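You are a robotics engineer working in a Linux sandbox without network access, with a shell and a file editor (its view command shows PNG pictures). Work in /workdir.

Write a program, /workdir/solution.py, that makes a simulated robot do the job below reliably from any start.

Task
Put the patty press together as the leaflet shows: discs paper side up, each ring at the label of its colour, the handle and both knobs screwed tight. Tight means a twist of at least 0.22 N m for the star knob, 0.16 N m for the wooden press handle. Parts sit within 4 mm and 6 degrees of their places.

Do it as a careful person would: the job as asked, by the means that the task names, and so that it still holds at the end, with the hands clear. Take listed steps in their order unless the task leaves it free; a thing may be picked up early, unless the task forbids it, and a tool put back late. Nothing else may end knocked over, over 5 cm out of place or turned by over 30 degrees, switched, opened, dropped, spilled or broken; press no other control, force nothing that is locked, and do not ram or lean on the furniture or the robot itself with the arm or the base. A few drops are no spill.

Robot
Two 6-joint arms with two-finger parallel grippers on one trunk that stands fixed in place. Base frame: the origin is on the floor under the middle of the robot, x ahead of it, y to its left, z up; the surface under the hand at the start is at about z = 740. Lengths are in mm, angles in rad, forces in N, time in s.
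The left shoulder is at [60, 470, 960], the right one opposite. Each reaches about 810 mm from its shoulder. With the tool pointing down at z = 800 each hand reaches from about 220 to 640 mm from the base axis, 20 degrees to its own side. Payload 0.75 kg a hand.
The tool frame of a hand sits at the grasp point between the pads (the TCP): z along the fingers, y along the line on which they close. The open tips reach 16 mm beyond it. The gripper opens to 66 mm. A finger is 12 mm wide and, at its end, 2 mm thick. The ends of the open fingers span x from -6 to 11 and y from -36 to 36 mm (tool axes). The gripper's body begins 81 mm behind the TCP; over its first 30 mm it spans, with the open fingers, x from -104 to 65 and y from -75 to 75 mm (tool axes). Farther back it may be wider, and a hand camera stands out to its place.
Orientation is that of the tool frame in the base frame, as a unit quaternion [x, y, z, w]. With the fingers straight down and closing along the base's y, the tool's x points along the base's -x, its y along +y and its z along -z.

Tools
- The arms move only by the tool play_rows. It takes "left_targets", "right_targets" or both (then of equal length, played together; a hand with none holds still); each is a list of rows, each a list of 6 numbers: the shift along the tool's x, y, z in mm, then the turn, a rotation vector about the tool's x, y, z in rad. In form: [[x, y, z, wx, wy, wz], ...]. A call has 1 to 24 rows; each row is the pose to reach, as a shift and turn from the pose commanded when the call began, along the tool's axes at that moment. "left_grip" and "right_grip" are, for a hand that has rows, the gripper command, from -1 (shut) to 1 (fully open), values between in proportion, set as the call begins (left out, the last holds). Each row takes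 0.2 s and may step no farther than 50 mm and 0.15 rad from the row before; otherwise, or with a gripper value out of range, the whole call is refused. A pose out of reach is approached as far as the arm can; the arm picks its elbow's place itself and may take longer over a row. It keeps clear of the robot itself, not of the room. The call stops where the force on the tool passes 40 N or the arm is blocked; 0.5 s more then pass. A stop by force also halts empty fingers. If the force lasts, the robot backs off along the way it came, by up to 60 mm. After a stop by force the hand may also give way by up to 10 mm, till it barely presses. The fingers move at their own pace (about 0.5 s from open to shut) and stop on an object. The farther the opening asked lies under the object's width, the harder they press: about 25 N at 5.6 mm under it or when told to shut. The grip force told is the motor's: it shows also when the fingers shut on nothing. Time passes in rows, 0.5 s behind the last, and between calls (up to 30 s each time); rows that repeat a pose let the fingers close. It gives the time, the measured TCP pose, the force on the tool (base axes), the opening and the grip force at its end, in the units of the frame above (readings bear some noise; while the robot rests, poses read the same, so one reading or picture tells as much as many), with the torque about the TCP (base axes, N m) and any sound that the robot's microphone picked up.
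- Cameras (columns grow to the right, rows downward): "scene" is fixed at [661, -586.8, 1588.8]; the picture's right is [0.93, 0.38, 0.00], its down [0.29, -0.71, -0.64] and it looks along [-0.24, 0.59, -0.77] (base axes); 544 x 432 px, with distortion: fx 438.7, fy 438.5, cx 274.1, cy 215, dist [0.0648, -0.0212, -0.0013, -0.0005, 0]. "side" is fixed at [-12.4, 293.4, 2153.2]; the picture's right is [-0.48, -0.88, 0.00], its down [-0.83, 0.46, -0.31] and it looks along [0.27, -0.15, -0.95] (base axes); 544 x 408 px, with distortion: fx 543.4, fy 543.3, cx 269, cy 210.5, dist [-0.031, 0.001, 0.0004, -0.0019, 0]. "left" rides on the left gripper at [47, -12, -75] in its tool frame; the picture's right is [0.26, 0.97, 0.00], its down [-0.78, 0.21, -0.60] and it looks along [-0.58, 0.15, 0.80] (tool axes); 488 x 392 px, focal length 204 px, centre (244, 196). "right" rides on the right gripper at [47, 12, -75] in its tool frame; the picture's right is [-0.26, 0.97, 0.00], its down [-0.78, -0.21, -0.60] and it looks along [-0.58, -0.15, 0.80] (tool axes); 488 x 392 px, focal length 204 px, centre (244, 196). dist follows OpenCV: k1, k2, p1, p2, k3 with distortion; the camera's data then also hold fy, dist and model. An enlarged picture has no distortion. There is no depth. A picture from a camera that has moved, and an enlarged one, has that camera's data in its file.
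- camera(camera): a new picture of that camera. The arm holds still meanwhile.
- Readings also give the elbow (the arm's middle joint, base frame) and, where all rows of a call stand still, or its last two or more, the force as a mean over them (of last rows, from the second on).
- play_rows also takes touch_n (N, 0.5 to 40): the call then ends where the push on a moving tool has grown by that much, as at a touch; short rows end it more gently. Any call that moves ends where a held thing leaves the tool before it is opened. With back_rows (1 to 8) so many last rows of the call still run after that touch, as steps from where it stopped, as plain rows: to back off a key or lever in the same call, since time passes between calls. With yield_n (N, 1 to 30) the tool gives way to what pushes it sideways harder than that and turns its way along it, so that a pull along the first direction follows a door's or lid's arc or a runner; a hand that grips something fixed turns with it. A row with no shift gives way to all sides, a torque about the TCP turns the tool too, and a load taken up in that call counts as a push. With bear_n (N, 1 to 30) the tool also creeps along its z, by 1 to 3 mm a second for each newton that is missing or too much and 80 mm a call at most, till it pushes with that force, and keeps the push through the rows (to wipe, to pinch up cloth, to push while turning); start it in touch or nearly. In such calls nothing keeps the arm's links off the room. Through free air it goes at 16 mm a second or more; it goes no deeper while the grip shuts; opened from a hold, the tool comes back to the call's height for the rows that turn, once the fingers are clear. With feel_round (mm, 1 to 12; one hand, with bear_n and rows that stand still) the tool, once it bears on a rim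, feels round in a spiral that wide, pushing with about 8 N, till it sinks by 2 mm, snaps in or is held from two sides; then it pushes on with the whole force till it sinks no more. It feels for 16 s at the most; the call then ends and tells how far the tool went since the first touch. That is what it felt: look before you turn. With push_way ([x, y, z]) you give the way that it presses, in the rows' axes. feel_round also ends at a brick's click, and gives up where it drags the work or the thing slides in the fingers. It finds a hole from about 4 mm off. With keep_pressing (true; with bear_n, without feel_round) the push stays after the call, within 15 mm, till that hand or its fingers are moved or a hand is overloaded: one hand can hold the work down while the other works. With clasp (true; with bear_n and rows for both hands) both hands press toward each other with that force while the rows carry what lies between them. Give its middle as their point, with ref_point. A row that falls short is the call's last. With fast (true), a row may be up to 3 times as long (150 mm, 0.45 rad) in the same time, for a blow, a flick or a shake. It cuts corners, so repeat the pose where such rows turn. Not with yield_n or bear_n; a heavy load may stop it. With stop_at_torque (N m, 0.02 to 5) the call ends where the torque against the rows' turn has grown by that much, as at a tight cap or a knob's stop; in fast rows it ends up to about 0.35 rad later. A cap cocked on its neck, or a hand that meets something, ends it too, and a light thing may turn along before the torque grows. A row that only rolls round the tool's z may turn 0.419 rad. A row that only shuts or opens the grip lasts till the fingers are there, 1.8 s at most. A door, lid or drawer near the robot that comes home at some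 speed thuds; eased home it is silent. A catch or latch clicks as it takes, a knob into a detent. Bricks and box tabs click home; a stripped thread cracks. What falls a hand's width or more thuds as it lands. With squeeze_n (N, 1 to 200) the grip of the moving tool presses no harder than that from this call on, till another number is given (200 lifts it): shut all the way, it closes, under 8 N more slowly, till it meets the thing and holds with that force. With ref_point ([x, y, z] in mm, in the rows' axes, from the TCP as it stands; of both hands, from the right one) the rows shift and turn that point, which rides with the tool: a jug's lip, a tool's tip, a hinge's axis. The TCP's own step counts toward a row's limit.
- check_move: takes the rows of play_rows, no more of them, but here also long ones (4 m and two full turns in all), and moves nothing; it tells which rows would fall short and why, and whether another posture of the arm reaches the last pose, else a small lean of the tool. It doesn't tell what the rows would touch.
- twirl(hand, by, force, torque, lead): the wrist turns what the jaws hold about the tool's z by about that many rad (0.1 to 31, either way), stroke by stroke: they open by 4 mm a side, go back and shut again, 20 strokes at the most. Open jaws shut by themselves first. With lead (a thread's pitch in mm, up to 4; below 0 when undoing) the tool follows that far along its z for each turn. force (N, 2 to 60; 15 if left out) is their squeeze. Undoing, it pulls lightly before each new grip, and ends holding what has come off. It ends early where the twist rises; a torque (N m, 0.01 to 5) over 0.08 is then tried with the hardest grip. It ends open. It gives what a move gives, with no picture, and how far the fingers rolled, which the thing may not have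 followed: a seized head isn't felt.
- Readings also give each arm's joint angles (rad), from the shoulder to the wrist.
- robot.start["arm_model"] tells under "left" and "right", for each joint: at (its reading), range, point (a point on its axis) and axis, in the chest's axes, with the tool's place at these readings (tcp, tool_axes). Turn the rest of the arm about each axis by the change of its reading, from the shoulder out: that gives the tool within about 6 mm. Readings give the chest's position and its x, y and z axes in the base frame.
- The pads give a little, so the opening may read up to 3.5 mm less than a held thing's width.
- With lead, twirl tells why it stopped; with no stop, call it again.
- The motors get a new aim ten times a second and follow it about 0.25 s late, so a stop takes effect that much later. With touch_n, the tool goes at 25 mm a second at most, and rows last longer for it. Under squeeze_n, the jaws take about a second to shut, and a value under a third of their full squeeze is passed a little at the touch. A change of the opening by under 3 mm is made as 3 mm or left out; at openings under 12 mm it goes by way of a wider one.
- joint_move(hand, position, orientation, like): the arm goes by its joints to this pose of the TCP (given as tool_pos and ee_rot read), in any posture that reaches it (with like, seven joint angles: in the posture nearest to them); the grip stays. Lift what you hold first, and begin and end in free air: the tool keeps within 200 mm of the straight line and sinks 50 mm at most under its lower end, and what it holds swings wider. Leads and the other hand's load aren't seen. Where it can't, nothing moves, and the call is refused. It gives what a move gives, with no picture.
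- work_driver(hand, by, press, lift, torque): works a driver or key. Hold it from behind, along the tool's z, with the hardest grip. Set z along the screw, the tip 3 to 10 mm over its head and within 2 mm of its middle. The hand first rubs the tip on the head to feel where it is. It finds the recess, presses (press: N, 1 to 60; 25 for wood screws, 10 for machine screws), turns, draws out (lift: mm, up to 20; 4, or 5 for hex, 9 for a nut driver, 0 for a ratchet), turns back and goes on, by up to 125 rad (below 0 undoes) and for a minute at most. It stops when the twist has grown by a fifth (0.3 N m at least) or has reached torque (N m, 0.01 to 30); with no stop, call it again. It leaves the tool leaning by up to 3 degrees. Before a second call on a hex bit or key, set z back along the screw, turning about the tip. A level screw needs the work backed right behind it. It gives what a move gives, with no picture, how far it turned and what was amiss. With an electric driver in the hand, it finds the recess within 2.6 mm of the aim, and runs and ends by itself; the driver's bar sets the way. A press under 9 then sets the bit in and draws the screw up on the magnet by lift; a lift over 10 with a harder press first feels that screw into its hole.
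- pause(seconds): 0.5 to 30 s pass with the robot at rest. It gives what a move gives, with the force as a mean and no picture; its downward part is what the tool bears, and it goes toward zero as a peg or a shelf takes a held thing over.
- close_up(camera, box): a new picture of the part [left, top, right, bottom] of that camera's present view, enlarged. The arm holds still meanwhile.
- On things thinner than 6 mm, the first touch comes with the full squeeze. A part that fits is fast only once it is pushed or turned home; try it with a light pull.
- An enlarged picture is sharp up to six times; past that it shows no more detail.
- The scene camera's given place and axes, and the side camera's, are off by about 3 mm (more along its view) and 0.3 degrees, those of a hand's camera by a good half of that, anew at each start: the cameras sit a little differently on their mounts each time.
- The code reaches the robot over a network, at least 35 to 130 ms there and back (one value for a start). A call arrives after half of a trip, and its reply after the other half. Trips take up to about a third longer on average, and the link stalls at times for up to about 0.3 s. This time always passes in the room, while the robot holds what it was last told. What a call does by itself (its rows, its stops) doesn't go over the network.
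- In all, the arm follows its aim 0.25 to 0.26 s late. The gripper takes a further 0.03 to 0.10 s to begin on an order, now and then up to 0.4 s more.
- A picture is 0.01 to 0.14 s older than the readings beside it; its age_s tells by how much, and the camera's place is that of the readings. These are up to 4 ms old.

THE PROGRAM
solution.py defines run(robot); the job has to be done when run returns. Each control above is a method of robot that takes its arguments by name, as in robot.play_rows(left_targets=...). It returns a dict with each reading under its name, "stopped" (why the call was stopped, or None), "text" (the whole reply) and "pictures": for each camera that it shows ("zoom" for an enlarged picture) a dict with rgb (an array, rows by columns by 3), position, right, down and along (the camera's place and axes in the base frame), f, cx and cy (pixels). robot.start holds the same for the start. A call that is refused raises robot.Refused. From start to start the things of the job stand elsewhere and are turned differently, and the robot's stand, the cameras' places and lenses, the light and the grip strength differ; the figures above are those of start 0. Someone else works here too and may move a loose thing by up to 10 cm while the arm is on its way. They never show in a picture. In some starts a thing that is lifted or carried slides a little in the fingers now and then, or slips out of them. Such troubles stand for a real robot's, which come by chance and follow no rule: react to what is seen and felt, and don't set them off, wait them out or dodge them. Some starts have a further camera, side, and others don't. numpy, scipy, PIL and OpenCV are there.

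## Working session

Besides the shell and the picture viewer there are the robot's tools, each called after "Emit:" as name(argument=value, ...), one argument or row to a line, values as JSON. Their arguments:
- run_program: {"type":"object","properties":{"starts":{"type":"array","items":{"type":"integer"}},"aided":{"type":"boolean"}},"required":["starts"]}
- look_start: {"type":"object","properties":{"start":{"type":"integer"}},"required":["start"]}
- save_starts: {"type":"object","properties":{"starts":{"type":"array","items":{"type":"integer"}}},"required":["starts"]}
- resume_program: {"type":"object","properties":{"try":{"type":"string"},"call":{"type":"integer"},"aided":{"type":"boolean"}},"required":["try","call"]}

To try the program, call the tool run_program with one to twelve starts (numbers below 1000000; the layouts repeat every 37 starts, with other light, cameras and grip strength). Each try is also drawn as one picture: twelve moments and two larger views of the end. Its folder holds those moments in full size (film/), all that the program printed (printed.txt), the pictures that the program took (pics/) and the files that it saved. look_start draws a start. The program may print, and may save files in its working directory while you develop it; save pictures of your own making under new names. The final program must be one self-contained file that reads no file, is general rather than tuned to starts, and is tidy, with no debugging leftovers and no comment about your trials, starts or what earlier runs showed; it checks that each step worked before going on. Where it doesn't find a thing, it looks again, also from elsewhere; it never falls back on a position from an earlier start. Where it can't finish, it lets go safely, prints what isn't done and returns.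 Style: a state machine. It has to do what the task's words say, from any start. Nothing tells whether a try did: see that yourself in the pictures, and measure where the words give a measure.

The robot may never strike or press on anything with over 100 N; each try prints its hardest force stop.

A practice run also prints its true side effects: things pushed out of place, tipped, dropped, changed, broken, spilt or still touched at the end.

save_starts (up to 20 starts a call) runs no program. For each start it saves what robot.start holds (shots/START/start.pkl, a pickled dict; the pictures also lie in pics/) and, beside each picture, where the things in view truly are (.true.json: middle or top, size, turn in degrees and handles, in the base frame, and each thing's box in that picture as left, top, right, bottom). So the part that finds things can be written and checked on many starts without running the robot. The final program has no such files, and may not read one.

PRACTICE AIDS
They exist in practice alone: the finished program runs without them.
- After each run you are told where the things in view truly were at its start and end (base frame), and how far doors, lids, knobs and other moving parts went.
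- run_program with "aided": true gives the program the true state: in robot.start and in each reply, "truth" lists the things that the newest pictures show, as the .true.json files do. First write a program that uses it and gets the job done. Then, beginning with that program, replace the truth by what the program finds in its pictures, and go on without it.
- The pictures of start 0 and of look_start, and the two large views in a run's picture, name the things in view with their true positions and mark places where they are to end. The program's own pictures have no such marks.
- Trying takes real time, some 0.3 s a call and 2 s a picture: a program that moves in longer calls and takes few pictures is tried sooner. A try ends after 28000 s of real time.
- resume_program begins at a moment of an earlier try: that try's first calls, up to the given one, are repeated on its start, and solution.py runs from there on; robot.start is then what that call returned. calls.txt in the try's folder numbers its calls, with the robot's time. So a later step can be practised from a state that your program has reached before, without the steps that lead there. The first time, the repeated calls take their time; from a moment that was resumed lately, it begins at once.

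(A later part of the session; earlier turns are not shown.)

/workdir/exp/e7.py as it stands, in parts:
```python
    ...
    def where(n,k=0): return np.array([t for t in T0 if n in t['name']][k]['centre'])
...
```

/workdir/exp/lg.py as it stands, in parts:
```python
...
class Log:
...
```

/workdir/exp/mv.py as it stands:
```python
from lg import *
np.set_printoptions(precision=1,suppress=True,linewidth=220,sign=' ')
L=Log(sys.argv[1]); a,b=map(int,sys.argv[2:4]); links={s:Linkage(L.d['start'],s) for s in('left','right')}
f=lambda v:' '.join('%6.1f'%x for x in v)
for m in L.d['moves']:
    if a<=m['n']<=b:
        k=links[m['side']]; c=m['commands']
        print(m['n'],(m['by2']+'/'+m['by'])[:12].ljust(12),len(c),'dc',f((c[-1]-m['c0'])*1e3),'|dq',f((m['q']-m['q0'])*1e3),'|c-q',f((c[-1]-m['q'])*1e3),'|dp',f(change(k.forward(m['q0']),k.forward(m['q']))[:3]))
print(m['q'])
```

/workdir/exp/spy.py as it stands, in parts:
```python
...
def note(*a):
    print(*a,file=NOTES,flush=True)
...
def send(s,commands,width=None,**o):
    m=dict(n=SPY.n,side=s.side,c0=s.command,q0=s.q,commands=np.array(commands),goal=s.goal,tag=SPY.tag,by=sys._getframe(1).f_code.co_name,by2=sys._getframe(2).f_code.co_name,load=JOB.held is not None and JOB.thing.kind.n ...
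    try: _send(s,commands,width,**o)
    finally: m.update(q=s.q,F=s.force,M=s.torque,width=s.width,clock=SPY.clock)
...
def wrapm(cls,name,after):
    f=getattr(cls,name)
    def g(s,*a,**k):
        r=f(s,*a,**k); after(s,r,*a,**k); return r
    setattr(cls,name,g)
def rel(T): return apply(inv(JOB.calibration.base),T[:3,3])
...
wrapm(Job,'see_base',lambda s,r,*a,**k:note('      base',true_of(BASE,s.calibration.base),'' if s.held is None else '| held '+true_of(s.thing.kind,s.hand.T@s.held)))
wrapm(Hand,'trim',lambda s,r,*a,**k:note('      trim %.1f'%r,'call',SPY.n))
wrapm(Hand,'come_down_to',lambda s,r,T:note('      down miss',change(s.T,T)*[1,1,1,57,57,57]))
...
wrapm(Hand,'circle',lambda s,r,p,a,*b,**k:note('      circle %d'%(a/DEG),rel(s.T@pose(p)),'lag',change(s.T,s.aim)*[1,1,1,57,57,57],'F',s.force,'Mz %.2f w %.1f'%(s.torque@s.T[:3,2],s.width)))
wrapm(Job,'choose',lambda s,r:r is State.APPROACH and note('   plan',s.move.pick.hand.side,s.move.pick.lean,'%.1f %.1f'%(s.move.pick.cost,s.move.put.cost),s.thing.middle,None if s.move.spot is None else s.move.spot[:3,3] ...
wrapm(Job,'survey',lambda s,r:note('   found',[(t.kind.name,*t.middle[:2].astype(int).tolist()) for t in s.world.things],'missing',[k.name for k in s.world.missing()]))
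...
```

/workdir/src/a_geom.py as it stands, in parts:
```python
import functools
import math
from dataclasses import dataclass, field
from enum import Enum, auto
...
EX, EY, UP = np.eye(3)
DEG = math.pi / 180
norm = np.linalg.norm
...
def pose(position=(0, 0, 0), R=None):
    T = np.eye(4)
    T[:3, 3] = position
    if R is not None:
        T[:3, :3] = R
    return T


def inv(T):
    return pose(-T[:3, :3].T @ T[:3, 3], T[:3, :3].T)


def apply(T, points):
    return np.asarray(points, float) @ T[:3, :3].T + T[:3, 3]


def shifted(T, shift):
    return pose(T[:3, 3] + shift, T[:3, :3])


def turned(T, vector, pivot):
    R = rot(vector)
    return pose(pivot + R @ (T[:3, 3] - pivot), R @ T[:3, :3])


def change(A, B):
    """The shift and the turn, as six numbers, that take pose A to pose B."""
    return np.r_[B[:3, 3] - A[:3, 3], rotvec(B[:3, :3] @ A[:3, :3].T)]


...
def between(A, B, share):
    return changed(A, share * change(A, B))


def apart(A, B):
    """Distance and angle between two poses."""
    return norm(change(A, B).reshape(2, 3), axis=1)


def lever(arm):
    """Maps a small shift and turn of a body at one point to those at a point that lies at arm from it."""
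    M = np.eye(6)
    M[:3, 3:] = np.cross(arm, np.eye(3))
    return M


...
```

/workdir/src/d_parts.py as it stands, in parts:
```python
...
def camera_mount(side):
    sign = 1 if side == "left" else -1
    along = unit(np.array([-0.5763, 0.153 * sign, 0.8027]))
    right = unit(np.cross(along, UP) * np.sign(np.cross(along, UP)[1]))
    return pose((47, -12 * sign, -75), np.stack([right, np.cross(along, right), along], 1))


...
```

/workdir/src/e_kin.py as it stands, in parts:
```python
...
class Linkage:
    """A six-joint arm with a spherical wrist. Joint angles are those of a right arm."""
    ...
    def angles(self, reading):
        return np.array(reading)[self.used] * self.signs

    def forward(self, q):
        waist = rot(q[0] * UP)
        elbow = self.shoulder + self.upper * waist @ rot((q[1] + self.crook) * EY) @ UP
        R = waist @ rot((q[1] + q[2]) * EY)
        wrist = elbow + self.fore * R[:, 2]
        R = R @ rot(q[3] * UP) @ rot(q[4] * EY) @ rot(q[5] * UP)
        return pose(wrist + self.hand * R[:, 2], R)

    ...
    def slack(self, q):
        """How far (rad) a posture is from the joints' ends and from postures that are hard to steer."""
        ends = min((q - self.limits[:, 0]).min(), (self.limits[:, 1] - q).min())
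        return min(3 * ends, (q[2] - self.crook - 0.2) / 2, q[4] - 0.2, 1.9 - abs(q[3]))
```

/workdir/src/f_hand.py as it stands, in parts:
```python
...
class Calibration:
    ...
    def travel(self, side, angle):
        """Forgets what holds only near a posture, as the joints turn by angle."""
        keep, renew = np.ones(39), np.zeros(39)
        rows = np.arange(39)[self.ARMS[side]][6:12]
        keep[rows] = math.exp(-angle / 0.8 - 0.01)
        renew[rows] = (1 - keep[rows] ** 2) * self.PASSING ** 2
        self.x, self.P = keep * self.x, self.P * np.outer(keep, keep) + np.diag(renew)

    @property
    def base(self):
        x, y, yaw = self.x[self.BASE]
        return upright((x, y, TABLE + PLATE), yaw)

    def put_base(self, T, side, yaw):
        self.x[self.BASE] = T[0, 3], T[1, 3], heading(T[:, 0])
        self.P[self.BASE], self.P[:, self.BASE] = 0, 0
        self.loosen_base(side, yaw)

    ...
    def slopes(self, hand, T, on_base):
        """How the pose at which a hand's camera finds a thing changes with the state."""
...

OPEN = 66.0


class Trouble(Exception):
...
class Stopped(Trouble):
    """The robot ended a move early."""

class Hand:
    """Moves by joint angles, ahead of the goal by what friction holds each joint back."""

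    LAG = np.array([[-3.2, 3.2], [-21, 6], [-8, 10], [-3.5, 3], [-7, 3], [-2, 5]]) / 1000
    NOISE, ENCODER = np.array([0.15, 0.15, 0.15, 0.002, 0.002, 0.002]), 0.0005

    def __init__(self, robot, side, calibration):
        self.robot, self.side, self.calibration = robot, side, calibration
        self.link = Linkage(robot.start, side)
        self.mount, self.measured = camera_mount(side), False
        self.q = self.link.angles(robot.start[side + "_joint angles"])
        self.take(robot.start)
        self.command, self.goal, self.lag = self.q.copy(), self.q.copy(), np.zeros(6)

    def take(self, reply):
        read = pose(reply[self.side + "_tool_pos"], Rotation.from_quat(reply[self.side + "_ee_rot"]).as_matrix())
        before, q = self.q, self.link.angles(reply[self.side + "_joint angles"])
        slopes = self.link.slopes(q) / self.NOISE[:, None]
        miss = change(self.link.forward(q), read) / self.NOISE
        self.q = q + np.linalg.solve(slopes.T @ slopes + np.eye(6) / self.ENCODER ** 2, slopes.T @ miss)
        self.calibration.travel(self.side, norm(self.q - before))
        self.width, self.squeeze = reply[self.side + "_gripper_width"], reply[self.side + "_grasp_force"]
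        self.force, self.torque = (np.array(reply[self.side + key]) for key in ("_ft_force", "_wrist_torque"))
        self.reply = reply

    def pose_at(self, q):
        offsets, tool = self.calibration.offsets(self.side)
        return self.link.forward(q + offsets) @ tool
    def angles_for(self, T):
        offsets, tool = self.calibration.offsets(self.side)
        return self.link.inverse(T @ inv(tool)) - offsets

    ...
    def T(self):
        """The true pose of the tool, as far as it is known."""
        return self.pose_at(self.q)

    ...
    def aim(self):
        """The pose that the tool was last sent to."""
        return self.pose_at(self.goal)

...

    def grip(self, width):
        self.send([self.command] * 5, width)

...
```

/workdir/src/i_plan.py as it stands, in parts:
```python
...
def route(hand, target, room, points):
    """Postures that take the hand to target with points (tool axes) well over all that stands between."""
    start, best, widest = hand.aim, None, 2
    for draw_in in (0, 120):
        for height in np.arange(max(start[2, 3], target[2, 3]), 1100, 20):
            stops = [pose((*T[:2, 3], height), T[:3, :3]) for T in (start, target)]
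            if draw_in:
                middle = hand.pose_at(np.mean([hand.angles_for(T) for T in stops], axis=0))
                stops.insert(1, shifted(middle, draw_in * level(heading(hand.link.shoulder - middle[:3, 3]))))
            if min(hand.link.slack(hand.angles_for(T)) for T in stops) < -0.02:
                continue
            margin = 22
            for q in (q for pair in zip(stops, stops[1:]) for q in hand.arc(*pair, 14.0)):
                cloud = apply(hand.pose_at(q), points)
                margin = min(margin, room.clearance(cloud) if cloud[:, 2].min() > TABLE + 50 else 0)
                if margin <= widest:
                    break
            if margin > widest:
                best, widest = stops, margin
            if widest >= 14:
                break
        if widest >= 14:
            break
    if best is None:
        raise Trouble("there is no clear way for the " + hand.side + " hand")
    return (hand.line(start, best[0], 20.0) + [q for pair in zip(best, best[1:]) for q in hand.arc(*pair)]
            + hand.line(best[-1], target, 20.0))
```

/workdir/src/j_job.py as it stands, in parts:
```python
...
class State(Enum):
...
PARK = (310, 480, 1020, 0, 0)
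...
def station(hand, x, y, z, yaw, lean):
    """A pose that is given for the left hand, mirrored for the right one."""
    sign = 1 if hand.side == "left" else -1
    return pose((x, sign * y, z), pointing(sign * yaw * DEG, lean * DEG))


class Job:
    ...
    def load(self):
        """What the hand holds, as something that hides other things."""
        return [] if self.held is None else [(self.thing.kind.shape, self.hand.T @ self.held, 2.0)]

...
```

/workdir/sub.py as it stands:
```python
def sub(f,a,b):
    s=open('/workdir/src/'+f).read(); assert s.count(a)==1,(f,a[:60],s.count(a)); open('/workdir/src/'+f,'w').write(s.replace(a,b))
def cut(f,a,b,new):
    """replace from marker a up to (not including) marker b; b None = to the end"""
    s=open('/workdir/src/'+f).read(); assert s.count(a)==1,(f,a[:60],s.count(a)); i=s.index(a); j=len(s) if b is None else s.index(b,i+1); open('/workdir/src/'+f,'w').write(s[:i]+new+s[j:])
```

```bash
cd /workdir && cat > exp/t37.py <<'E'
from lg import *
from plot import *
np.set_printoptions(precision=4,suppress=True,linewidth=220,sign=' ')
R=[]
for run in ('018_start0','018_start1'):
    D=pickle.load(open(f'runs/{run}/D.pkl','rb')); L=Log(run)
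    for x in D:
        k=Linkage(L.d['start'],x[0]); J=k.slopes(x[4]); R.append((x[3]-x[4],x[4]-x[2],J[2],J.T@np.r_[x[5]/1000,x[6]]))
lag,dq,g,tau=[np.array(v) for v in zip(*R)]
for j in range(6):
    A=np.c_[np.ones(len(g)),g[:,j],tau[:,j]]; x=np.linalg.lstsq(A,lag[:,j]*1e3,rcond=1e-6)[0]; r=lag[:,j]*1e3-A@x
    print(j+1,x,'res',r.std().round(2),'of',(lag[:,j]*1e3).std().round(2), 'tau - / +',*['%.3f (%.3f)'%(tau[s*dq[:,j]>.003,j].mean(),tau[s*dq[:,j]>.003,j].std()) for s in(-1,1)])
E
sed -i '/from plot/d' exp/t37.py; ./py exp/t37.py; cat exp/plot.py | head -30
```

```text
1 [-0.0736 -0.     -0.7709] res 2.61 of 2.63 tau - / + 0.058 (0.448) -0.091 (0.469)
2 [-7.4349  0.0153 -5.4592] res 8.31 of 11.42 tau - / + 1.540 (1.189) -0.476 (1.131)
3 [-4.6149  0.0071 -2.5647] res 3.33 of 6.57 tau - / + 2.222 (1.051) -2.011 (0.982)
4 [ 0.1744  0.0485 -6.5624] res 4.54 of 5.29 tau - / + 0.082 (0.191) -0.074 (0.198)
5 [-1.25    0.0227 -1.1173] res 5.2 of 5.67 tau - / + 0.182 (1.319) -0.321 (1.369)
6 [ 0.0934 -0.     -9.6124] res 4.81 of 4.85 tau - / + 0.017 (0.057) -0.013 (0.057)
import cv2,numpy as np
COL=dict(r=(0,0,220),g=(0,150,0),b=(220,0,0),k=(0,0,0),m=(200,0,200),c=(180,180,0))
class Ax:
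    def __init__(s,title=''): s.d=[]; s.title=title
    def plot(s,x,y,st='k.',**k): s.d.append((np.asarray(x,float),np.asarray(y,float),st))
    def image(s,w,h):
        im=np.full((h,w,3),255,np.uint8); X=np.concatenate([d[0] for d in s.d]+[[]]); Y=np.concatenate([d[1] for d in s.d]+[[]])
        if not len(X): return im
        lo,hi=np.array([X.min(),Y.min()]),np.array([X.max(),Y.max()]); m=(hi-lo)*.06+1e-6; lo-=m; hi+=m
        px=lambda x,y:(int(28+(x-lo[0])/(hi[0]-lo[0])*(w-32)),int(h-16-(y-lo[1])/(hi[1]-lo[1])*(h-30)))
        for a in(0,1):
            r=(hi[a]-lo[a])/5; e=10**np.floor(np.log10(r)); st=min([e,2*e,5*e,10*e],key=lambda v:abs(v-r))
            for v in np.arange(np.ceil(lo[a]/st)*st,hi[a],st):
                p,q=(px(v,lo[1]),px(v,hi[1])) if a==0 else (px(lo[0],v),px(hi[0],v)); cv2.line(im,p,q,(150,)*3 if abs(v)<1e-9 else (225,)*3)
                cv2.putText(im,'%.3g'%(v if abs(v)>1e-9 else 0),(p[0]-8,h-3) if a==0 else (0,p[1]+3),0,.33,(0,0,0),1,16)
        for x,y,st in s.d:
            P=[px(a,b) for a,b in zip(x,y)]
            if '-' in st and P: cv2.polylines(im,[np.array(P)],False,COL[st[0]],1,16)
            for p in P: cv2.circle(im,p,3 if st[1] in 'v^' else 1,COL[st[0]],1 if st[1]=='v' else -1,16)
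        cv2.putText(im,s.title,(30,11),0,.4,(0,0,0),1,16); return im
def axes(r,c): return np.array([[Ax() for _ in range(c)] for _ in range(r)])
def save(ax,w=250,h=260): cv2.imwrite('/workdir/tmp/m.png',np.vstack([np.hstack([a.image(w,h) for a in row]) for row in ax]))
```

```bash
cd /workdir && cat > tmp/ed.py <<'E'
from sub import *
cut('f_hand.py','class Hand:','    def take(self, reply):','''class Hand:
    """Moves by joint angles. Each joint sags and sticks within a band of lags, so the commands lead by that much."""

    # The band's middle and half width in mrad, each as a constant and per mm that the joint lifts the tool in a radian.
    SAG = np.array([[0, -4, -4.1, 0, -1, 0], [0, 0.031, 0.009, 0.054, 0.025, 0]]) / 1000
    STICK = np.array([[1.8, 4, 5.4, 2.8, 3.7, 2.6], [0, -0.0175, 0, 0, 0, 0]]) / 1000
    ROUGH = np.array([0.6, 0.6, 0.8, 0.9, 0.9, 0.9]) / 1000
    SUBSETS = np.array(list(itertools.product((0, 1), repeat=6)))
    NOISE, ENCODER = np.array([0.15, 0.15, 0.15, 0.002, 0.002, 0.002]), 0.0005

    def __init__(self, robot, side, calibration):
        self.robot, self.side, self.calibration = robot, side, calibration
        self.link = Linkage(robot.start, side)
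        self.mount, self.measured = camera_mount(side), False
        self.q = self.link.angles(robot.start[side + "_joint angles"])
        self.take(robot.start)
        self.command = self.q.copy()
        self.sense, self.bias = np.zeros(6), np.zeros(6)    # each joint's last way, and its lag beyond the band's

''')
cut('f_hand.py','    @property\n    def aim(self):','    def grip(self, width):','''    def lag(self, q, sense):
        weights = np.stack([np.ones(6), self.link.slopes(q)[2]])
        return ((self.SAG + sense * self.STICK) * weights).sum(0) + self.bias

    def relax(self):
        """Puts each joint's command in the middle of its band, and so clears the error that rows add up."""
        self.sense, self.bias = np.zeros(6), np.zeros(6)
        command = self.q + self.lag(self.q, 0)
        T = self.link.forward(command)
        self.take(self.robot.joint_move(hand=self.side, position=T[:3, 3].tolist(),
                                        orientation=Rotation.from_matrix(T[:3, :3]).as_quat().tolist(),
                                        like=list(self.reply[self.side + "_joint angles"])))
        self.command = command

    def send(self, commands, width=None, **options):
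        """Plays commanded joint angles as rows."""
        if width is not None:
            options[self.side + "_grip"] = float(np.clip(2 * width / OPEN - 1, -1, 1))
        steps = []
        for a, b in zip([self.command, *commands], commands):
            parts = (apart(self.link.forward(a), self.link.forward(b)) / (44, 0.135)).max()
            steps += list(np.linspace(a, b, int(parts) + 2)[1:])
        for first in range(0, len(steps), 24):
            back, batch = inv(self.link.forward(self.command)), steps[first:first + 24]
            rows = [change(np.eye(4), back @ self.link.forward(q)).tolist() for q in batch]
            self.take(self.robot.play_rows(**{self.side + "_targets": rows}, **options))
            self.command = batch[-1]
            if stop := self.reply["stopped"]:
                self.relax()
                raise Stopped(stop)

    def follow(self, postures, **options):
        """Goes through postures; a joint that turns back first takes up its slack."""
        at, commands = self.q, [self.command]
        for q in postures:
            moves = np.abs(q - at) > 4e-4
            turns = moves & (np.sign(q - at) != self.sense)
            self.sense = np.where(moves, np.sign(q - at), self.sense)
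            lag = self.lag(q, self.sense)
            if turns[1:3].any() or (turns.any() and len(commands) == 1):
                commands.append(np.where(turns, at + lag, commands[-1]))
            at = np.where(moves, q, at)
            commands.append(np.where(moves, q + lag, commands[-1]))
        self.send(commands[1:] + commands[-1:], **options)
        return at - self.q

    def line(self, start, end, step):
        """The postures along a straight line."""
        distance, angle = apart(start, end)
        count = max(1, math.ceil(max(distance / step, angle / 0.08)))
        return [self.angles_for(between(start, end, (k + 1) / count)) for k in range(count)]

    def arc(self, start, end, step=28.0):
        """The postures between two poses as each joint turns evenly."""
        first, last, count = self.angles_for(start), self.angles_for(end), 1
        while True:
            postures = np.linspace(first, last, count + 1)
            poses = [self.link.forward(q) for q in postures]
            if all(d < step and a < step / 280 for d, a in map(apart, poses, poses[1:])):
                return list(postures[1:])
            count += 1 + count // 4

    def glide(self, *stops, step=12.0):
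        """Goes along straight lines."""
        self.follow([q for pair in zip((self.T, *stops), stops) for q in self.line(*pair, step)])

    def sweep_to(self, T, **options):
        self.follow(self.arc(self.T, T), **options)

    def rise(self, height):
        self.glide(shifted(self.T, height * UP))

    def circle(self, start, point, angle, sink, step=0.1, **options):
        """Turns from the pose start about the vertical through a point (tool axes) and sinks meanwhile."""
        count = math.ceil(abs(angle) / step)
        self.follow([self.angles_for(shifted(turned(start, share * angle * UP, apply(start, point)), -share * sink * UP))
                     for share in np.arange(1, count + 1) / count], **options)

    def miss(self, T, point):
        """The shift of a point (tool axes) and the turn that the tool lacks to the pose T."""
        return change(self.T @ pose(point), T @ pose(point))

    def step_to(self, T, point, slack):
        """The turns of the joints that lead to T. They are inexact, so a joint stays still unless it gains enough."""
        miss = self.miss(T, point) / slack
        slopes = lever(self.T[:3, :3] @ point) @ self.link.slopes(self.q) / slack[:, None]
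        used = slopes * self.SUBSETS[:, None]
        steps = np.linalg.pinv(used, rcond=1e-8) @ miss * self.SUBSETS
        rough = self.ROUGH * np.where(np.sign(steps) == self.sense, 1, 2)
        return steps[(((steps @ slopes.T - miss) ** 2).sum(1) + ((used * rough[:, None]) ** 2).sum((1, 2))).argmin()]

    def settle(self, T, point, slack=FINE):
        """Comes to a pose through free air by small corrections; returns how far a point (tool axes) stays off."""
        for _ in range(7):
            step = self.step_to(T, point, slack)
            if (np.abs(self.miss(T, point)) < slack).all() or not step.any():
                break
            self.bias += 0.6 * self.follow([self.q + step]) * (step != 0)
        return norm(self.miss(T, point)[:3])

    def come_down_to(self, T, point, slack=ROUGH):
        """Goes to a pose from straight above."""
        if apart(self.T, T)[0] > 14:
            self.glide(shifted(T, max(6.0, self.T[2, 3] - T[2, 3] - 10) * UP), shifted(T, 6 * UP))
        return self.settle(T, point, slack)

    def lower(self, T, point, stride, slack=FINE, give=3.5, guided=False):
        """Steps down to T till the tool is held up by give; returns how far above T it ends.

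        If guided, the tool keeps to the upright line that it is on.
        """
        above = asked = -self.miss(T, point)[2]
        while above > 0.6 and above - asked < give:
            asked = min(max(asked - stride, 0), asked - 1.5)
            target = shifted(T, asked * UP - guided * self.miss(T, point)[:3] * (1, 1, 0))
            step = self.step_to(target, point, slack)
            short = self.follow([self.q + step]) * (step != 0)
            before, above = above, -self.miss(T, point)[2]
            if before - above > 0.6 * (before - asked):
                self.bias += 0.6 * short
                asked = above
        return above

''')
sub('f_hand.py','OPEN = 66.0\n','''OPEN = 66.0
FINE, ROUGH = np.array([[0.35, 0.35, 1.0, 0.009, 0.009, 0.03], [1.5, 1.5, 2.0, 0.015, 0.015, 0.03]])    # slack of a pose
''')
sub('a_geom.py','import functools\n','import functools\nimport itertools\n')
sub('i_plan.py','hand.aim','hand.T')
E
./py tmp/ed.py; sed -i 's/self.ROUGH \*/self.JITTER */; s/^    ROUGH = /    JITTER = /' src/f_hand.py
python3 - <<'E'
s=open('/workdir/exp/spy.py').read()
s=s.replace("goal=s.goal,","")
a=s.index("wrapm(Hand,'trim'"); b=s.index("wrapm(Job,'choose'")
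s=s[:a]+'''MM=[1,1,1,57,57,57]
def counted(name,fmt):
    f=getattr(Hand,name)
    def g(s,*a,**k):
        n=SPY.n; r=f(s,*a,**k); note('      '+name,SPY.n-n,'calls',*fmt(s,r,*a,**k)); return r
    setattr(Hand,name,g)
counted('settle',lambda s,r,T,p,*a,**k:(s.miss(T,p)*MM,))
counted('lower',lambda s,r,T,p,*a,**k:(s.miss(T,p)*MM,rel(s.T@pose(p))))
counted('circle',lambda s,r,T,p,a,*b,**k:('%d'%(a/DEG),rel(s.T@pose(p)),'F',s.force,'Mz %.2f w %.1f'%(s.torque@s.T[:3,2],s.width)))
'''+s[b:]
open('/workdir/exp/spy.py','w').write(s)
E
cat > exp/e13.py <<'E'

def survey(s):
    rng=np.random.default_rng(int(abs(SPY.start['left_tool_pos'][0]*10))); p=np.array([8,0,18.])
    for h in s.hands: h.relax(); h.sweep_to(station(h,*PARK))
    for h in s.hands:
        for P in [(300,330,880,-20,0),(400,200,880,-40,0),(400,60,880,-55,20),(380,-60,880,-60,40),(330,300,880,-30,-30),(620,470,880,0,20),(350,150,880,40,30),(350,150,880,-120,30)]:
            T=station(h,*P); h.sweep_to(shifted(T,70*UP)); note(P,h.miss(shifted(T,70*UP),p)*MM); h.relax()
            h.come_down_to(shifted(T,6*UP),p); T=shifted(T,rng.normal(size=3)*.7)
            h.settle(shifted(T,2*UP),p)
            h.lower(shifted(T,-4*UP),p,2.5)
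            h.lower(shifted(T,-30*UP),p,10,guided=True)
            U=shifted(h.T,40*UP); h.rise(40); note('      rise',h.miss(U,p)*MM)
            h.rise(50)
        h.sweep_to(station(h,*PARK))
    return State.END
Job.survey=survey
E
./mk spy exp/e13.py
```

```text
(no output)
```

Emit:
run_program(
  starts=[0],
  aided=true,
)

```text
start 0: the program ran to its end; ended at 397 s after 266 calls; force stops 0; side effects: none; picture: runs/019_start0/film.png
truly, at the start (base frame, mm): patty press base middle [478.0, -7.0, 797.0], turned -85.0 degrees; lifter disc middle [325.0, 203.0, 744.0], turned -91.0 degrees; red mould ring middle [529.0, 443.0, 753.0], turned 151.0 degrees; press follower middle [515.0, 260.0, 758.0], turned 180.0 degrees; lifter disc middle [315.0, 286.0, 744.0], turned 29.0 degrees; yellow mould ring middle [403.0, 228.0, 753.0], turned 83.0 degrees; press follower middle [648.0, 298.0, 758.0], turned -125.0 degrees; lifter disc middle [338.0, 406.0, 744.0], turned 63.0 degrees; green mould ring middle [529.0, 334.0, 753.0], turned -94.0 degrees; press follower middle [628.0, 393.0, 758.0], turned 13.0 degrees; press bar middle [329.0, 2.0, 752.0], turned -89.0 degrees; stop sleeve middle [382.0, -221.0, 763.0], turned -53.0 degrees; press spring middle [507.0, -224.0, 755.0], turned 157.0 degrees; stop sleeve middle [383.0, -112.0, 763.0], turned 24.0 degrees; press spring middle [274.0, -159.0, 755.0], turned 51.0 degrees; star knob middle [317.0, -226.0, 752.0], turned -45.0 degrees
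truly, at the end (base frame, mm): patty press base middle [478.0, -7.0, 797.0], turned -85.0 degrees; lifter disc middle [325.0, 203.0, 744.0], turned -91.0 degrees; red mould ring middle [529.0, 443.0, 753.0], turned 151.0 degrees; press follower middle [515.0, 260.0, 758.0], turned 180.0 degrees; lifter disc middle [315.0, 286.0, 744.0], turned 29.0 degrees; yellow mould ring middle [403.0, 228.0, 753.0], turned 83.0 degrees; press follower middle [648.0, 298.0, 758.0], turned -125.0 degrees; lifter disc middle [338.0, 406.0, 744.0], turned 63.0 degrees; green mould ring middle [529.0, 334.0, 753.0], turned -94.0 degrees; press follower middle [628.0, 393.0, 758.0], turned 13.0 degrees; press bar middle [329.0, 2.0, 752.0], turned -89.0 degrees; stop sleeve middle [382.0, -221.0, 763.0], turned -53.0 degrees; press spring middle [507.0, -224.0, 755.0], turned 157.0 degrees; stop sleeve middle [383.0, -112.0, 763.0], turned 24.0 degrees; press spring middle [274.0, -159.0, 755.0], turned 51.0 degrees; star knob middle [317.0, -226.0, 752.0], turned -45.0 degrees
calls 266 cpu 3 done 0
```

```bash
cd /workdir && cat runs/019_start0/notes.txt | cut -c1-75
```

```text
(300, 330, 880, -20, 0) [-0.9 -0.4 -0.9 -0.2  0.4  0.1]
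      settle 2 calls [ 0.1 -0.1  0.5 -0.   0.1  0.1]
      settle 2 calls [ 0.3 -0.1  0.5 -0.2 -0.2 -0.1]
      lower 3 calls [ 0.9  1.2  0.8  0.  -0.5  0.1] [ 292.  -332.9  103.3]
      lower 3 calls [ 2.1  2.   0.7  0.1 -0.5 -0.1] [ 290.7 -333.7   77.4]
      rise [ 0.3  0.9  1.3  0.2 -0.2 -0.1]
(400, 200, 880, -40, 0) [ 2.   3.3  2.1  0.2 -0.2 -0.2]
      settle 1 calls [-0.2  0.6 -1.7  0.1 -0.2 -0.1]
      settle 4 calls [ 0.2  0.2  0.7  0.4  0.1 -0. ]
      lower 2 calls [ 0.6 -0.3  0.9  0.5  0.2  0.6] [ 394.7 -205.1  102.3]
      lower 3 calls [ 4.3  2.2  2.   0.8 -0.4 -0.1] [ 391.  -207.6   75.2]
      rise [ 0.2 -0.4  1.   0.1 -0.3  0.1]
(400, 60, 880, -55, 20) [ 0.3  0.2 -0.3  0.1 -0.1  0.1]
      settle 2 calls [-0.2  0.2  1.3  0.1  0.2 -0. ]
      settle 1 calls [ 0.3  0.1  0.5  0.  -0.2  0.3]
      lower 3 calls [ 0.8  0.3  0.3  0.2 -0.3 -0.5] [398.1 -61.2 101.8]
      lower 3 calls [ 2.9  3.4  1.2  0.5 -0.4 -0.5] [396.  -64.3  75. ]
      rise [-0.4  0.7  1.1  0.4 -0.3 -0.1]
(380, -60, 880, -60, 40) [ 0.4  1.2  1.8  0.4 -0.   0. ]
      settle 2 calls [ 0.1 -0.9 -0.4 -0.3  0.1 -0.1]
      settle 6 calls [-0.3  0.  -0.8 -0.2 -0.   0.4]
      lower 4 calls [ 0.8 -0.4  0.  -0.  -0.1 -0.2] [382.5  65.3 104. ]
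      lower 1 calls [ -0.3  -1.6 -20.9  -0.4   0.2  -0.2] [383.6  66.5  98.
      rise [ 1.1  0.2  0.1 -0.2 -0.2 -0. ]
(330, 300, 880, -30, -30) [-0.1 -0.9  0.9 -0.6 -0.5 -0.2]
      settle 1 calls [ 1.   0.6 -0.1  0.   0.1  0. ]
      settle 3 calls [-0.  -0.2  1.  -0.   0.2 -1.1]
      lower 2 calls [ 0.3  0.1  0.4  0.3 -0.3 -1.1] [ 316.4 -309.1  110.7]
      lower 3 calls [-1.4 -1.1 -0.1  0.1  0.  -1.1] [ 318.1 -307.9   85.2]
      rise [ 3.2  2.6  1.6  0.4 -0.5 -0.1]
(620, 470, 880, 0, 20) [ 2.1  0.7  1.3  0.2 -0.4 -0.2]
      settle 1 calls [-0.9  0.3 -1.4  0.1 -0.  -0.2]
      settle 7 calls [0.4 0.2 1.1 0.  0.3 0. ]
      lower 3 calls [ 2.1  0.7  2.5  0.2 -0.  -0.3] [ 617.4 -470.4  100.2]
      lower 3 calls [ 0.9  0.5  0.4  0.  -0.1  0.1] [ 618.6 -470.2   76.3]
      rise [ 2.2  0.   4.3  0.  -0.5  0.1]
(350, 150, 880, 40, 30) [-0.9  0.7  2.5  0.3 -0.2 -0.1]
      settle 1 calls [ 0.  -1.1 -1.1 -0.2  0.  -0. ]
      settle 4 calls [-0.1 -0.   0.7  0.1  0.2 -0.6]
      lower 4 calls [-0.2 -0.4  0.9 -0.1  0.3 -0.5] [ 351.7 -152.1  101.8]
      lower 3 calls [ 0.8  1.2  0.3  0.2  0.2 -0.3] [ 350.8 -153.7   76.3]
      rise [ 0.7  1.7  2.7  0.5 -0.2  0.2]
(350, 150, 880, -120, 30) [ 0.5  0.3  1.   0.  -0.4  0.1]
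      settle 1 calls [-0.6 -0.3 -0.6 -0.2  0.4 -0.1]
      settle 7 calls [-0.7 -0.3  0.3  0.2  0.5  0.8]
      lower 2 calls [-0.1 -0.4  0.1  0.2  0.4  1. ] [ 350.8 -147.5  103.1]
      lower 4 calls [-0.2 -1.3  1.8  0.7 -0.3  0. ] [ 350.8 -146.6   75.4]
      rise [ 2.1  1.6  2.7  0.2 -0.3 -0.5]
(300, 330, 880, -20, 0) [-0.2 -0.8  0.1 -0.1  0.  -0.1]
      settle 1 calls [ 0.4 -1.3 -1.7  0.2  0.3 -0.1]
      settle 6 calls [-0.   0.2 -0.3  0.   0.2  0.1]
      lower 2 calls [-0.2  0.3  0.1 -0.3 -0.3  0.8] [292.9 332.1 104.8]
      lower 3 calls [ 1.1 -0.6 -0.5 -0.1  0.   0.2] [291.6 333.   79.4]
      rise [ 0.9 -0.   0.7  0.1  0.1  0.2]
(400, 200, 880, -40, 0) [-0.1 -2.   2.  -0.2 -0.1  0.1]
      settle 1 calls [-0.5 -0.1 -1.6  0.  -0.1  0. ]
      settle 7 calls [-0.  -0.3 -0.7  0.1  0.3 -0.1]
      lower 2 calls [ 0.7 -0.9 -0.4 -0.4  0.   0.2] [393.4 206.9 105.5]
      lower 3 calls [ 2.3 -2.7  1.3 -0.5 -0.2 -0.3] [391.8 208.8  77.8]
      rise [ 2.  -0.7 -0.2 -0.4 -0.4 -0.1]
(400, 60, 880, -55, 20) [ 5.1 -0.4  0.1 -0.2 -0.3  0.2]
      settle 1 calls [-0.4  0.9 -1.   0.3  0.2 -0.2]
      settle 1 calls [-0.2 -0.2 -0.   0.1  0.  -0.3]
      lower 2 calls [ 0.7 -0.6  1.1 -0.4 -0.4  0.2] [398.   61.8 102.9]
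      lower 3 calls [ 0.3  1.  -0.4  0.  -0.3  0.6] [398.4  60.2  78.4]
      rise [ 0.8 -1.8  2.5 -0.6 -0.   0.3]
(380, -60, 880, -60, 40) [ 1.3 -1.1  0.8 -0.4  0.   0.1]
      settle 2 calls [-0.6  0.6 -0.4  0.2  0.2 -0. ]
      settle 2 calls [ 0.3 -0.3  0.4  0.1  0.1 -0. ]
      lower 2 calls [ 0.4 -0.8  1.6 -0.3 -0.1 -0. ] [382.8 -64.3 100.7]
      lower 3 calls [-1.  -0.7  0.2  0.2  0.  -0.5] [384.2 -64.5  76.1]
      rise [ 1.5 -1.7  2.6 -0.5 -0.1  0.1]
(330, 300, 880, -30, -30) [-0.2 -0.8  1.7 -0.4 -0.6  0.2]
      settle 1 calls [ 0.2 -0.2 -0.7  0.   0.1  0.1]
      settle 2 calls [-0.3 -0.2 -0.1  0.   0.1  0.2]
      lower 2 calls [ 0.4  0.6 -0.6 -0.1 -0.3  0.3] [314.2 307.5 111.3]
      lower 4 calls [ 1.5  0.   1.3 -0.1 -0.4  0.1] [313.1 308.1  83.4]
      rise [ 0.8  0.5  1.7 -0.2 -0.2 -0.1]
(620, 470, 880, 0, 20) [ 0.4  0.3  0.6 -0.1 -0.2  0. ]
      settle 1 calls [ 0.2 -0.  -1.6 -0.2  0.1  0.1]
      settle 1 calls [-0.2  0.2  0.   0.  -0.1 -0.3]
      lower 2 calls [ 0.9 -1.7  0.5  0.  -0.6 -0.6] [616.3 471.6 102.1]
      lower 3 calls [ 2.  -2.2  1.3 -0.1 -0.7 -0.8] [615.2 472.1  75.4]
      rise [ 0.4  0.2  2.   0.1 -0.6  0. ]
(350, 150, 880, 40, 30) [ 0.7 -1.5  1.1 -0.4 -0.3  0.1]
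      settle 1 calls [-0.3 -0.2 -0.1  0.1  0.3 -0.2]
      settle 7 calls [-0.2 -1.1  0.1 -0.2  0.2  0.5]
      lower 2 calls [-0.5 -0.2  0.2 -0.3  0.1  0.4] [352.  151.6 102.6]
      lower 3 calls [-1.5  0.8  0.1 -0.1  0.3  0.1] [353.  150.5  76.6]
      rise [ 1.3 -1.2  1.5 -0.3 -0.3 -0. ]
(350, 150, 880, -120, 30) [ 2.2  0.1  0.3 -0.  -0.6 -0.1]
      settle 1 calls [-1.3  0.2 -0.4 -0.1  0.2 -0.2]
      settle 6 calls [ 0.2  0.1 -0.9  0.1  0.1 -0.8]
      lower 3 calls [-0.9  0.5  0.   0.2  0.3 -0.4] [349.  148.1 102.6]
      lower 3 calls [-1.2  1.2 -0.   0.  -0.1  1. ] [349.3 147.4  76.7]
      rise [ 1.9 -1.1  2.7 -0.3 -0.3 -0. ]
```

```bash
cd /workdir && ./py exp/mv.py 019_start0 20 76 | cut -c1-200
```

```text
21 glide/follow 7 dc    4.8   84.1   92.3    0.0 -168.6    8.5 |dq    1.5   72.7   79.0   -0.2 -152.1    3.0 |c-q    3.2   -6.3    7.8    0.2  -15.8    5.6 |dp    2.4    2.7  -53.8
22 settle/follo 2 dc    0.1    8.2    8.9    0.0  -17.1    0.1 |dq    0.0    7.2   12.6    0.0  -18.8    0.0 |c-q    3.2   -5.4    4.2    0.1  -14.1    5.7 |dp   -0.7   -0.5   -6.6
23 settle/follo 3 dc    0.0   14.7    0.0   -5.2   -8.5    0.6 |dq   -0.2   12.4    2.0   -0.1  -17.2   -0.0 |c-q    3.4   -3.0    2.2   -4.9   -5.5    6.3 |dp    1.5    1.1   -5.9
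24 settle/follo 2 dc    0.0    0.0    1.6   -0.9    0.0    0.9 |dq    0.5    2.0    0.1    0.2   -1.9    0.0 |c-q    2.9   -5.0    3.7   -6.1   -3.5    7.2 |dp   -0.0    0.3   -0.9
25 settle/follo 3 dc    0.0  -24.7    2.3   -2.3    0.0    1.6 |dq    0.0   -0.7    1.3   -6.8   -0.2    4.1 |c-q    2.8  -29.0    4.7   -1.6   -3.3    4.6 |dp    0.5   -1.2   -0.0
26 settle/follo 2 dc    1.4   -1.1    1.1    0.0    0.0    3.3 |dq    1.6   -0.2    2.0   -0.2    0.1    2.0 |c-q    2.6  -30.0    3.8   -1.3   -3.4    5.9 |dp   -0.9    0.1   -0.5
27 lower/follow 3 dc    0.0   29.5    0.0    0.0   -7.8    2.0 |dq   -0.1    2.6    7.6    0.0   -7.2   -0.0 |c-q    2.7   -3.1   -3.8   -1.3   -4.0    7.9 |dp   -1.0   -0.9   -3.2
28 lower/follow 2 dc    0.0    3.6    0.0    0.0  -11.1    2.4 |dq    2.6    6.2    1.0   -2.8  -10.7   15.1 |c-q    0.2   -5.8   -4.8    1.4   -4.4   -4.8 |dp    0.6    1.3   -3.0
29 lower/follow 3 dc    0.0   14.1   24.1    0.0  -32.2   -8.8 |dq   -0.1    8.8   24.3    2.8  -36.4  -14.1 |c-q    0.2   -0.4   -4.9   -1.4   -0.2    0.5 |dp   -1.8   -0.8  -10.2
30 lower/follow 2 dc    0.0   14.8   14.3    0.0  -28.7    0.0 |dq    0.3   15.6   15.3    0.1  -29.6    0.0 |c-q   -0.0   -1.3   -5.9   -1.5    0.7    0.5 |dp   -0.9   -0.5  -10.7
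31 lower/follow 3 dc    0.0    9.3    0.0    0.0   -6.8    4.9 |dq   -0.4   14.3    0.4   -0.3   -1.8   -0.0 |c-q    0.4   -6.3   -6.2   -1.3   -4.2    5.4 |dp   -0.9   -1.0   -6.3
32 glide/follow 6 dc    0.0  -85.3  -55.4    4.2  119.8   -6.9 |dq    0.1  -59.4  -50.2    2.1  114.0   -0.1 |c-q    0.2  -32.2  -11.4    0.8    1.5   -1.4 |dp   -0.1    0.4   38.9
33 glide/follow 6 dc    0.0  -57.2  -86.8    0.0  148.3    0.3 |dq   -0.3  -55.0  -88.5   -0.1  149.9    0.1 |c-q    0.5  -34.4   -9.7    0.9   -0.2   -1.2 |dp    0.4    0.1   48.6
34 sweep_to/fol 8 dc  194.8  118.3 -158.4   45.7 -313.5  -86.0 |dq  193.3   89.8 -153.7   42.1 -305.7  -83.1 |c-q    2.0   -5.8  -14.3    4.5   -7.9   -4.1 |dp    2.1  141.5   15.7
36 glide/follow 8 dc   -2.4   78.0  105.5    9.9 -170.3  -14.7 |dq    0.7   65.4   90.9    1.4 -166.1   -8.8 |c-q   -3.1   -7.8    7.8    8.8  -10.5   -5.9 |dp    2.0    2.1  -55.6
37 settle/follo 2 dc    0.0    7.9    8.4   -3.1  -16.4    0.0 |dq   -0.0    8.2    5.6    1.9  -13.4   -2.1 |c-q   -3.0   -8.2   10.6    3.8  -13.5   -3.8 |dp    0.0    0.3   -5.4
38 settle/follo 3 dc    0.0    0.0    5.7    0.0   -2.6   10.4 |dq   -0.3    0.5   15.2   -0.0  -12.7    0.1 |c-q   -2.7   -8.6    1.1    3.8   -3.4    6.6 |dp   -1.4   -2.0   -4.6
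39 settle/follo 2 dc    0.0    6.6    0.0    3.7   -5.4    0.0 |dq   -0.1    5.8    1.7    5.0   -3.8    3.9 |c-q   -2.7   -7.8   -0.5    2.5   -5.0    2.7 |dp   -0.6    0.2   -3.3
40 lower/follow 3 dc    0.0    5.1    0.0    0.0   -4.4  -10.8 |dq    0.0    1.9    3.6   -0.0   -9.9   -2.0 |c-q   -2.7   -4.6   -4.1    2.5    0.5   -6.2 |dp    0.4    0.4   -1.6
41 lower/follow 2 dc    0.0    3.2    0.0    0.0    0.0   -2.7 |dq   -0.6    4.5    0.4   -1.3    0.1   -0.1 |c-q   -2.1   -5.9   -4.5    3.8    0.4   -8.8 |dp    0.0   -0.7   -2.5
42 lower/follow 2 dc    0.0    3.1    0.0    2.5   -5.0   -6.5 |dq   -0.6    2.8    1.2    8.4   -0.5  -17.8 |c-q   -1.5   -5.5   -5.7   -2.0   -4.1    2.5 |dp   -1.0    0.2   -1.8
43 lower/follow 2 dc    0.0   11.6   27.0    3.8  -34.9   -5.0 |dq   -0.3    9.2   23.5    1.7  -37.7   -1.1 |c-q   -1.2   -3.1   -2.2   -0.0   -1.2   -1.3 |dp   -0.7   -1.2  -10.2
44 lower/follow 2 dc    0.0   14.3   13.3    1.5  -27.9   -2.2 |dq    0.1   14.3   16.9    2.1  -28.2   -4.0 |c-q   -1.3   -3.1   -5.8   -0.5   -1.0    0.5 |dp   -1.2   -1.3  -11.2
45 lower/follow 2 dc    0.0    8.2    0.0    0.0   -5.8    0.0 |dq    0.1   10.5    0.3   -2.1   -3.7   -0.1 |c-q   -1.4   -5.4   -6.1    1.5   -3.1    0.5 |dp   -0.2   -0.6   -5.4
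46 glide/follow 6 dc    0.0  -87.3  -51.6  -13.1  112.8   12.2 |dq   -1.7  -56.0  -50.7   -4.9  115.2    5.0 |c-q    0.3  -36.6   -7.1   -6.7   -5.5    7.8 |dp    0.5   -0.5   38.9
47 glide/follow 6 dc    0.0  -53.5  -87.9   -4.4  149.8    5.5 |dq   -0.1  -52.9  -83.3   -3.9  144.8    4.1 |c-q    0.5  -37.2  -11.6   -7.2   -0.5    9.2 |dp   -0.4   -0.2   47.4
48 sweep_to/fol 8 dc  159.6  139.6 -108.8  -15.2 -385.5   81.8 |dq  158.8  108.7 -102.5  -21.2 -379.3   88.8 |c-q    1.3   -6.3  -17.9   -1.3   -6.6    2.1 |dp  -17.4  122.8   13.3
50 glide/follow 7 dc   -2.3   87.9   80.8   16.7 -158.0  -15.8 |dq   -0.2   72.8   68.1   13.1 -152.9  -13.8 |c-q   -2.1   -7.8    5.1    3.7  -11.3   -2.0 |dp    1.2    2.7  -53.3
51 settle/follo 2 dc    0.0    8.8    6.1    0.0  -14.9    0.0 |dq    0.1    7.8    9.4    4.9  -17.9   -4.1 |c-q   -2.2   -6.8    1.8   -1.2   -8.3    2.1 |dp   -0.5   -0.2   -6.3
52 settle/follo 3 dc    0.0    1.2    1.9   -6.9    0.0    6.9 |dq   -0.2    1.7    5.0    2.9   -6.9   -3.1 |c-q   -1.9   -7.3   -1.4  -11.0   -1.3   12.0 |dp   -0.3   -0.4   -2.2
53 settle/follo 2 dc    0.0    5.9    0.0   -7.7   -8.6    9.5 |dq   -0.1    7.6    1.5   -3.0   -0.3    7.1 |c-q   -1.8   -8.9   -2.9  -15.7   -9.6   14.4 |dp   -0.2   -1.0   -5.2
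54 settle/follo 3 dc    0.0  -31.0    0.0   -3.8   -3.2    2.5 |dq   -0.1   -0.3   -0.9  -15.9   -1.5    9.1 |c-q   -1.7  -39.7   -2.0   -3.7  -11.4    7.9 |dp    1.4   -0.3    0.7
55 settle/follo 3 dc    0.0   -1.2    0.0   11.6    0.0   -8.7 |dq   -0.0   -0.5   -0.3   -0.0   -0.1   -0.0 |c-q   -1.7  -40.5   -1.7    7.9  -11.3   -0.7 |dp    0.1    0.1    0.4
56 settle/follo 2 dc    0.0   -0.5    0.0    6.0    0.0   -3.4 |dq   -0.3   -0.2   -0.0   17.8   -0.0  -13.1 |c-q   -1.4  -40.8   -1.7   -3.9  -11.3    8.9 |dp   -1.0    0.7    0.2
57 settle/follo 3 dc    0.0   -0.5    0.0   -8.0    0.0    6.7 |dq    0.2   -1.4    0.0  -21.0   -0.0   23.0 |c-q   -1.5  -39.9   -1.7    9.0  -11.2   -7.5 |dp    1.4   -0.7    0.8
58 settle/follo 3 dc    0.0    0.0    0.0   13.4    0.0  -14.4 |dq    0.1   -0.6   -0.2   10.0   -0.1   -7.1 |c-q   -1.6  -39.3   -1.5   12.4  -11.2  -14.9 |dp   -0.7    0.6    0.5
59 lower/follow 3 dc    0.0   33.2    0.0    1.7   -0.9   -4.9 |dq   -0.2    0.6    0.4   15.9   -6.8  -21.0 |c-q   -1.4   -6.7   -1.9   -1.9   -5.3    1.2 |dp   -0.4    1.3    0.4
60 lower/follow 3 dc    0.0    4.0    2.4   -3.2    0.0    2.2 |dq    0.2    2.7    3.4    2.1   -3.4   -4.9 |c-q   -1.6   -5.4   -2.9   -7.2   -1.9    8.4 |dp   -0.6   -0.4   -2.6
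61 lower/follow 2 dc    0.0    2.8    0.0   -0.8  -10.7    1.2 |dq   -0.3    4.2    0.1   -0.0   -0.0    0.0 |c-q   -1.3   -6.8   -3.0   -8.0  -12.6    9.5 |dp   -0.0   -0.4   -2.7
62 lower/follow 2 dc    0.0    2.7    0.0    2.4   -1.8   -3.1 |dq   -0.2    3.4    0.2    1.3   -1.8   -1.9 |c-q   -1.1   -7.5   -3.2   -6.9  -12.6    8.4 |dp    0.0   -0.1   -2.0
63 lower/follow 2 dc    0.0   15.3    0.0    0.0   -8.9    0.0 |dq   -0.4   10.8    3.3    1.9  -21.9   -2.1 |c-q   -0.7   -2.9   -6.5   -8.8    0.4   10.5 |dp    1.0    1.1   -5.1
64 glide/follow 6 dc    0.0  -97.1  -44.2    3.4   95.3   -4.6 |dq    0.1  -62.6  -33.3   -3.1   94.8    6.9 |c-q   -0.8  -37.5  -17.4   -2.3    1.0   -1.0 |dp   -1.0   -0.3   39.9
65 glide/follow 6 dc    0.0  -60.3  -70.9   -2.7  130.0    7.2 |dq   -0.1  -57.3  -77.7   -9.0  134.8    9.0 |c-q   -0.7  -40.5  -10.6    4.0   -3.8   -2.7 |dp    0.0    0.2   50.2
66 sweep_to/fol 20 dc -469.8 -227.3  366.8  -26.1 1123.6   80.4 |dq -471.7 -238.4  353.1  -19.3 1116.7   72.1 |c-q    1.2  -29.4    3.1   -2.8    3.1    5.5 |dp  -49.7 -360.7  -12.8
68 glide/follow 7 dc    4.8   89.7   92.3  -10.9 -172.1    6.3 |dq    0.2   77.3   86.1   -5.9 -167.9    1.0 |c-q    4.6   -1.5    0.2   -4.8   -2.8    5.3 |dp    0.3   -1.0  -56.1
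69 settle/follo 3 dc    0.0   10.1    7.0   -0.1  -17.0    4.9 |dq    3.2    8.3   13.5   -2.8  -21.0    8.9 |c-q    1.5    0.3   -6.3   -2.1    1.2    1.3 |dp   -1.4   -0.4   -6.9
70 settle/follo 3 dc    0.0    6.2    0.0   -5.1  -10.7  -12.6 |dq    1.7    8.4    0.7   -8.9   -6.7   -9.8 |c-q   -0.2   -2.0   -7.0    1.7   -2.7   -1.5 |dp    0.9   -0.9   -3.5
71 settle/follo 2 dc    3.1    0.0    0.0    0.0   -2.9   -2.7 |dq    0.6    1.8   -0.1    0.3    0.1   -0.1 |c-q    2.2   -3.8   -6.8    1.4   -5.8   -4.1 |dp   -0.2    0.2   -0.6
72 settle/follo 3 dc    0.0  -20.0    0.0    0.0   -1.9    0.0 |dq    1.4   -0.3   -0.3   -0.5   -5.0   -4.0 |c-q    0.8  -23.4   -6.5    1.9   -2.6   -0.1 |dp    0.7    0.8   -0.4
73 lower/follow 3 dc    0.0   27.3    0.0    0.0   -3.4    0.0 |dq    0.1    4.1    0.2    0.2   -5.5   -0.0 |c-q    0.7   -0.2   -6.8    1.7   -0.5   -0.1 |dp    0.4    0.3   -1.9
74 lower/follow 2 dc    0.0    6.5    0.0   -2.6    0.0    0.0 |dq   -0.3   12.1   -0.5   -0.2    0.2    0.1 |c-q    1.0   -5.8   -6.2   -0.7   -0.7   -0.1 |dp   -0.6   -0.6   -3.7
75 lower/follow 2 dc    0.0   14.8   17.3    0.0  -35.8    0.0 |dq    0.2   17.3    7.1    0.2  -31.2    0.0 |c-q    0.8   -8.3    4.0   -0.9   -5.3   -0.2 |dp    1.2    0.8   -9.7
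76 lower/follow 2 dc    0.0   20.2    5.8    0.0  -26.2    0.0 |dq   -0.1   21.3    3.7   -0.1  -27.6   -0.0 |c-q    0.9   -9.4    6.1   -0.9   -4.0   -0.2 |dp    1.2    0.7  -10.1
[ 0.  -0.3  2.1  0.   1.4  0. ]
```

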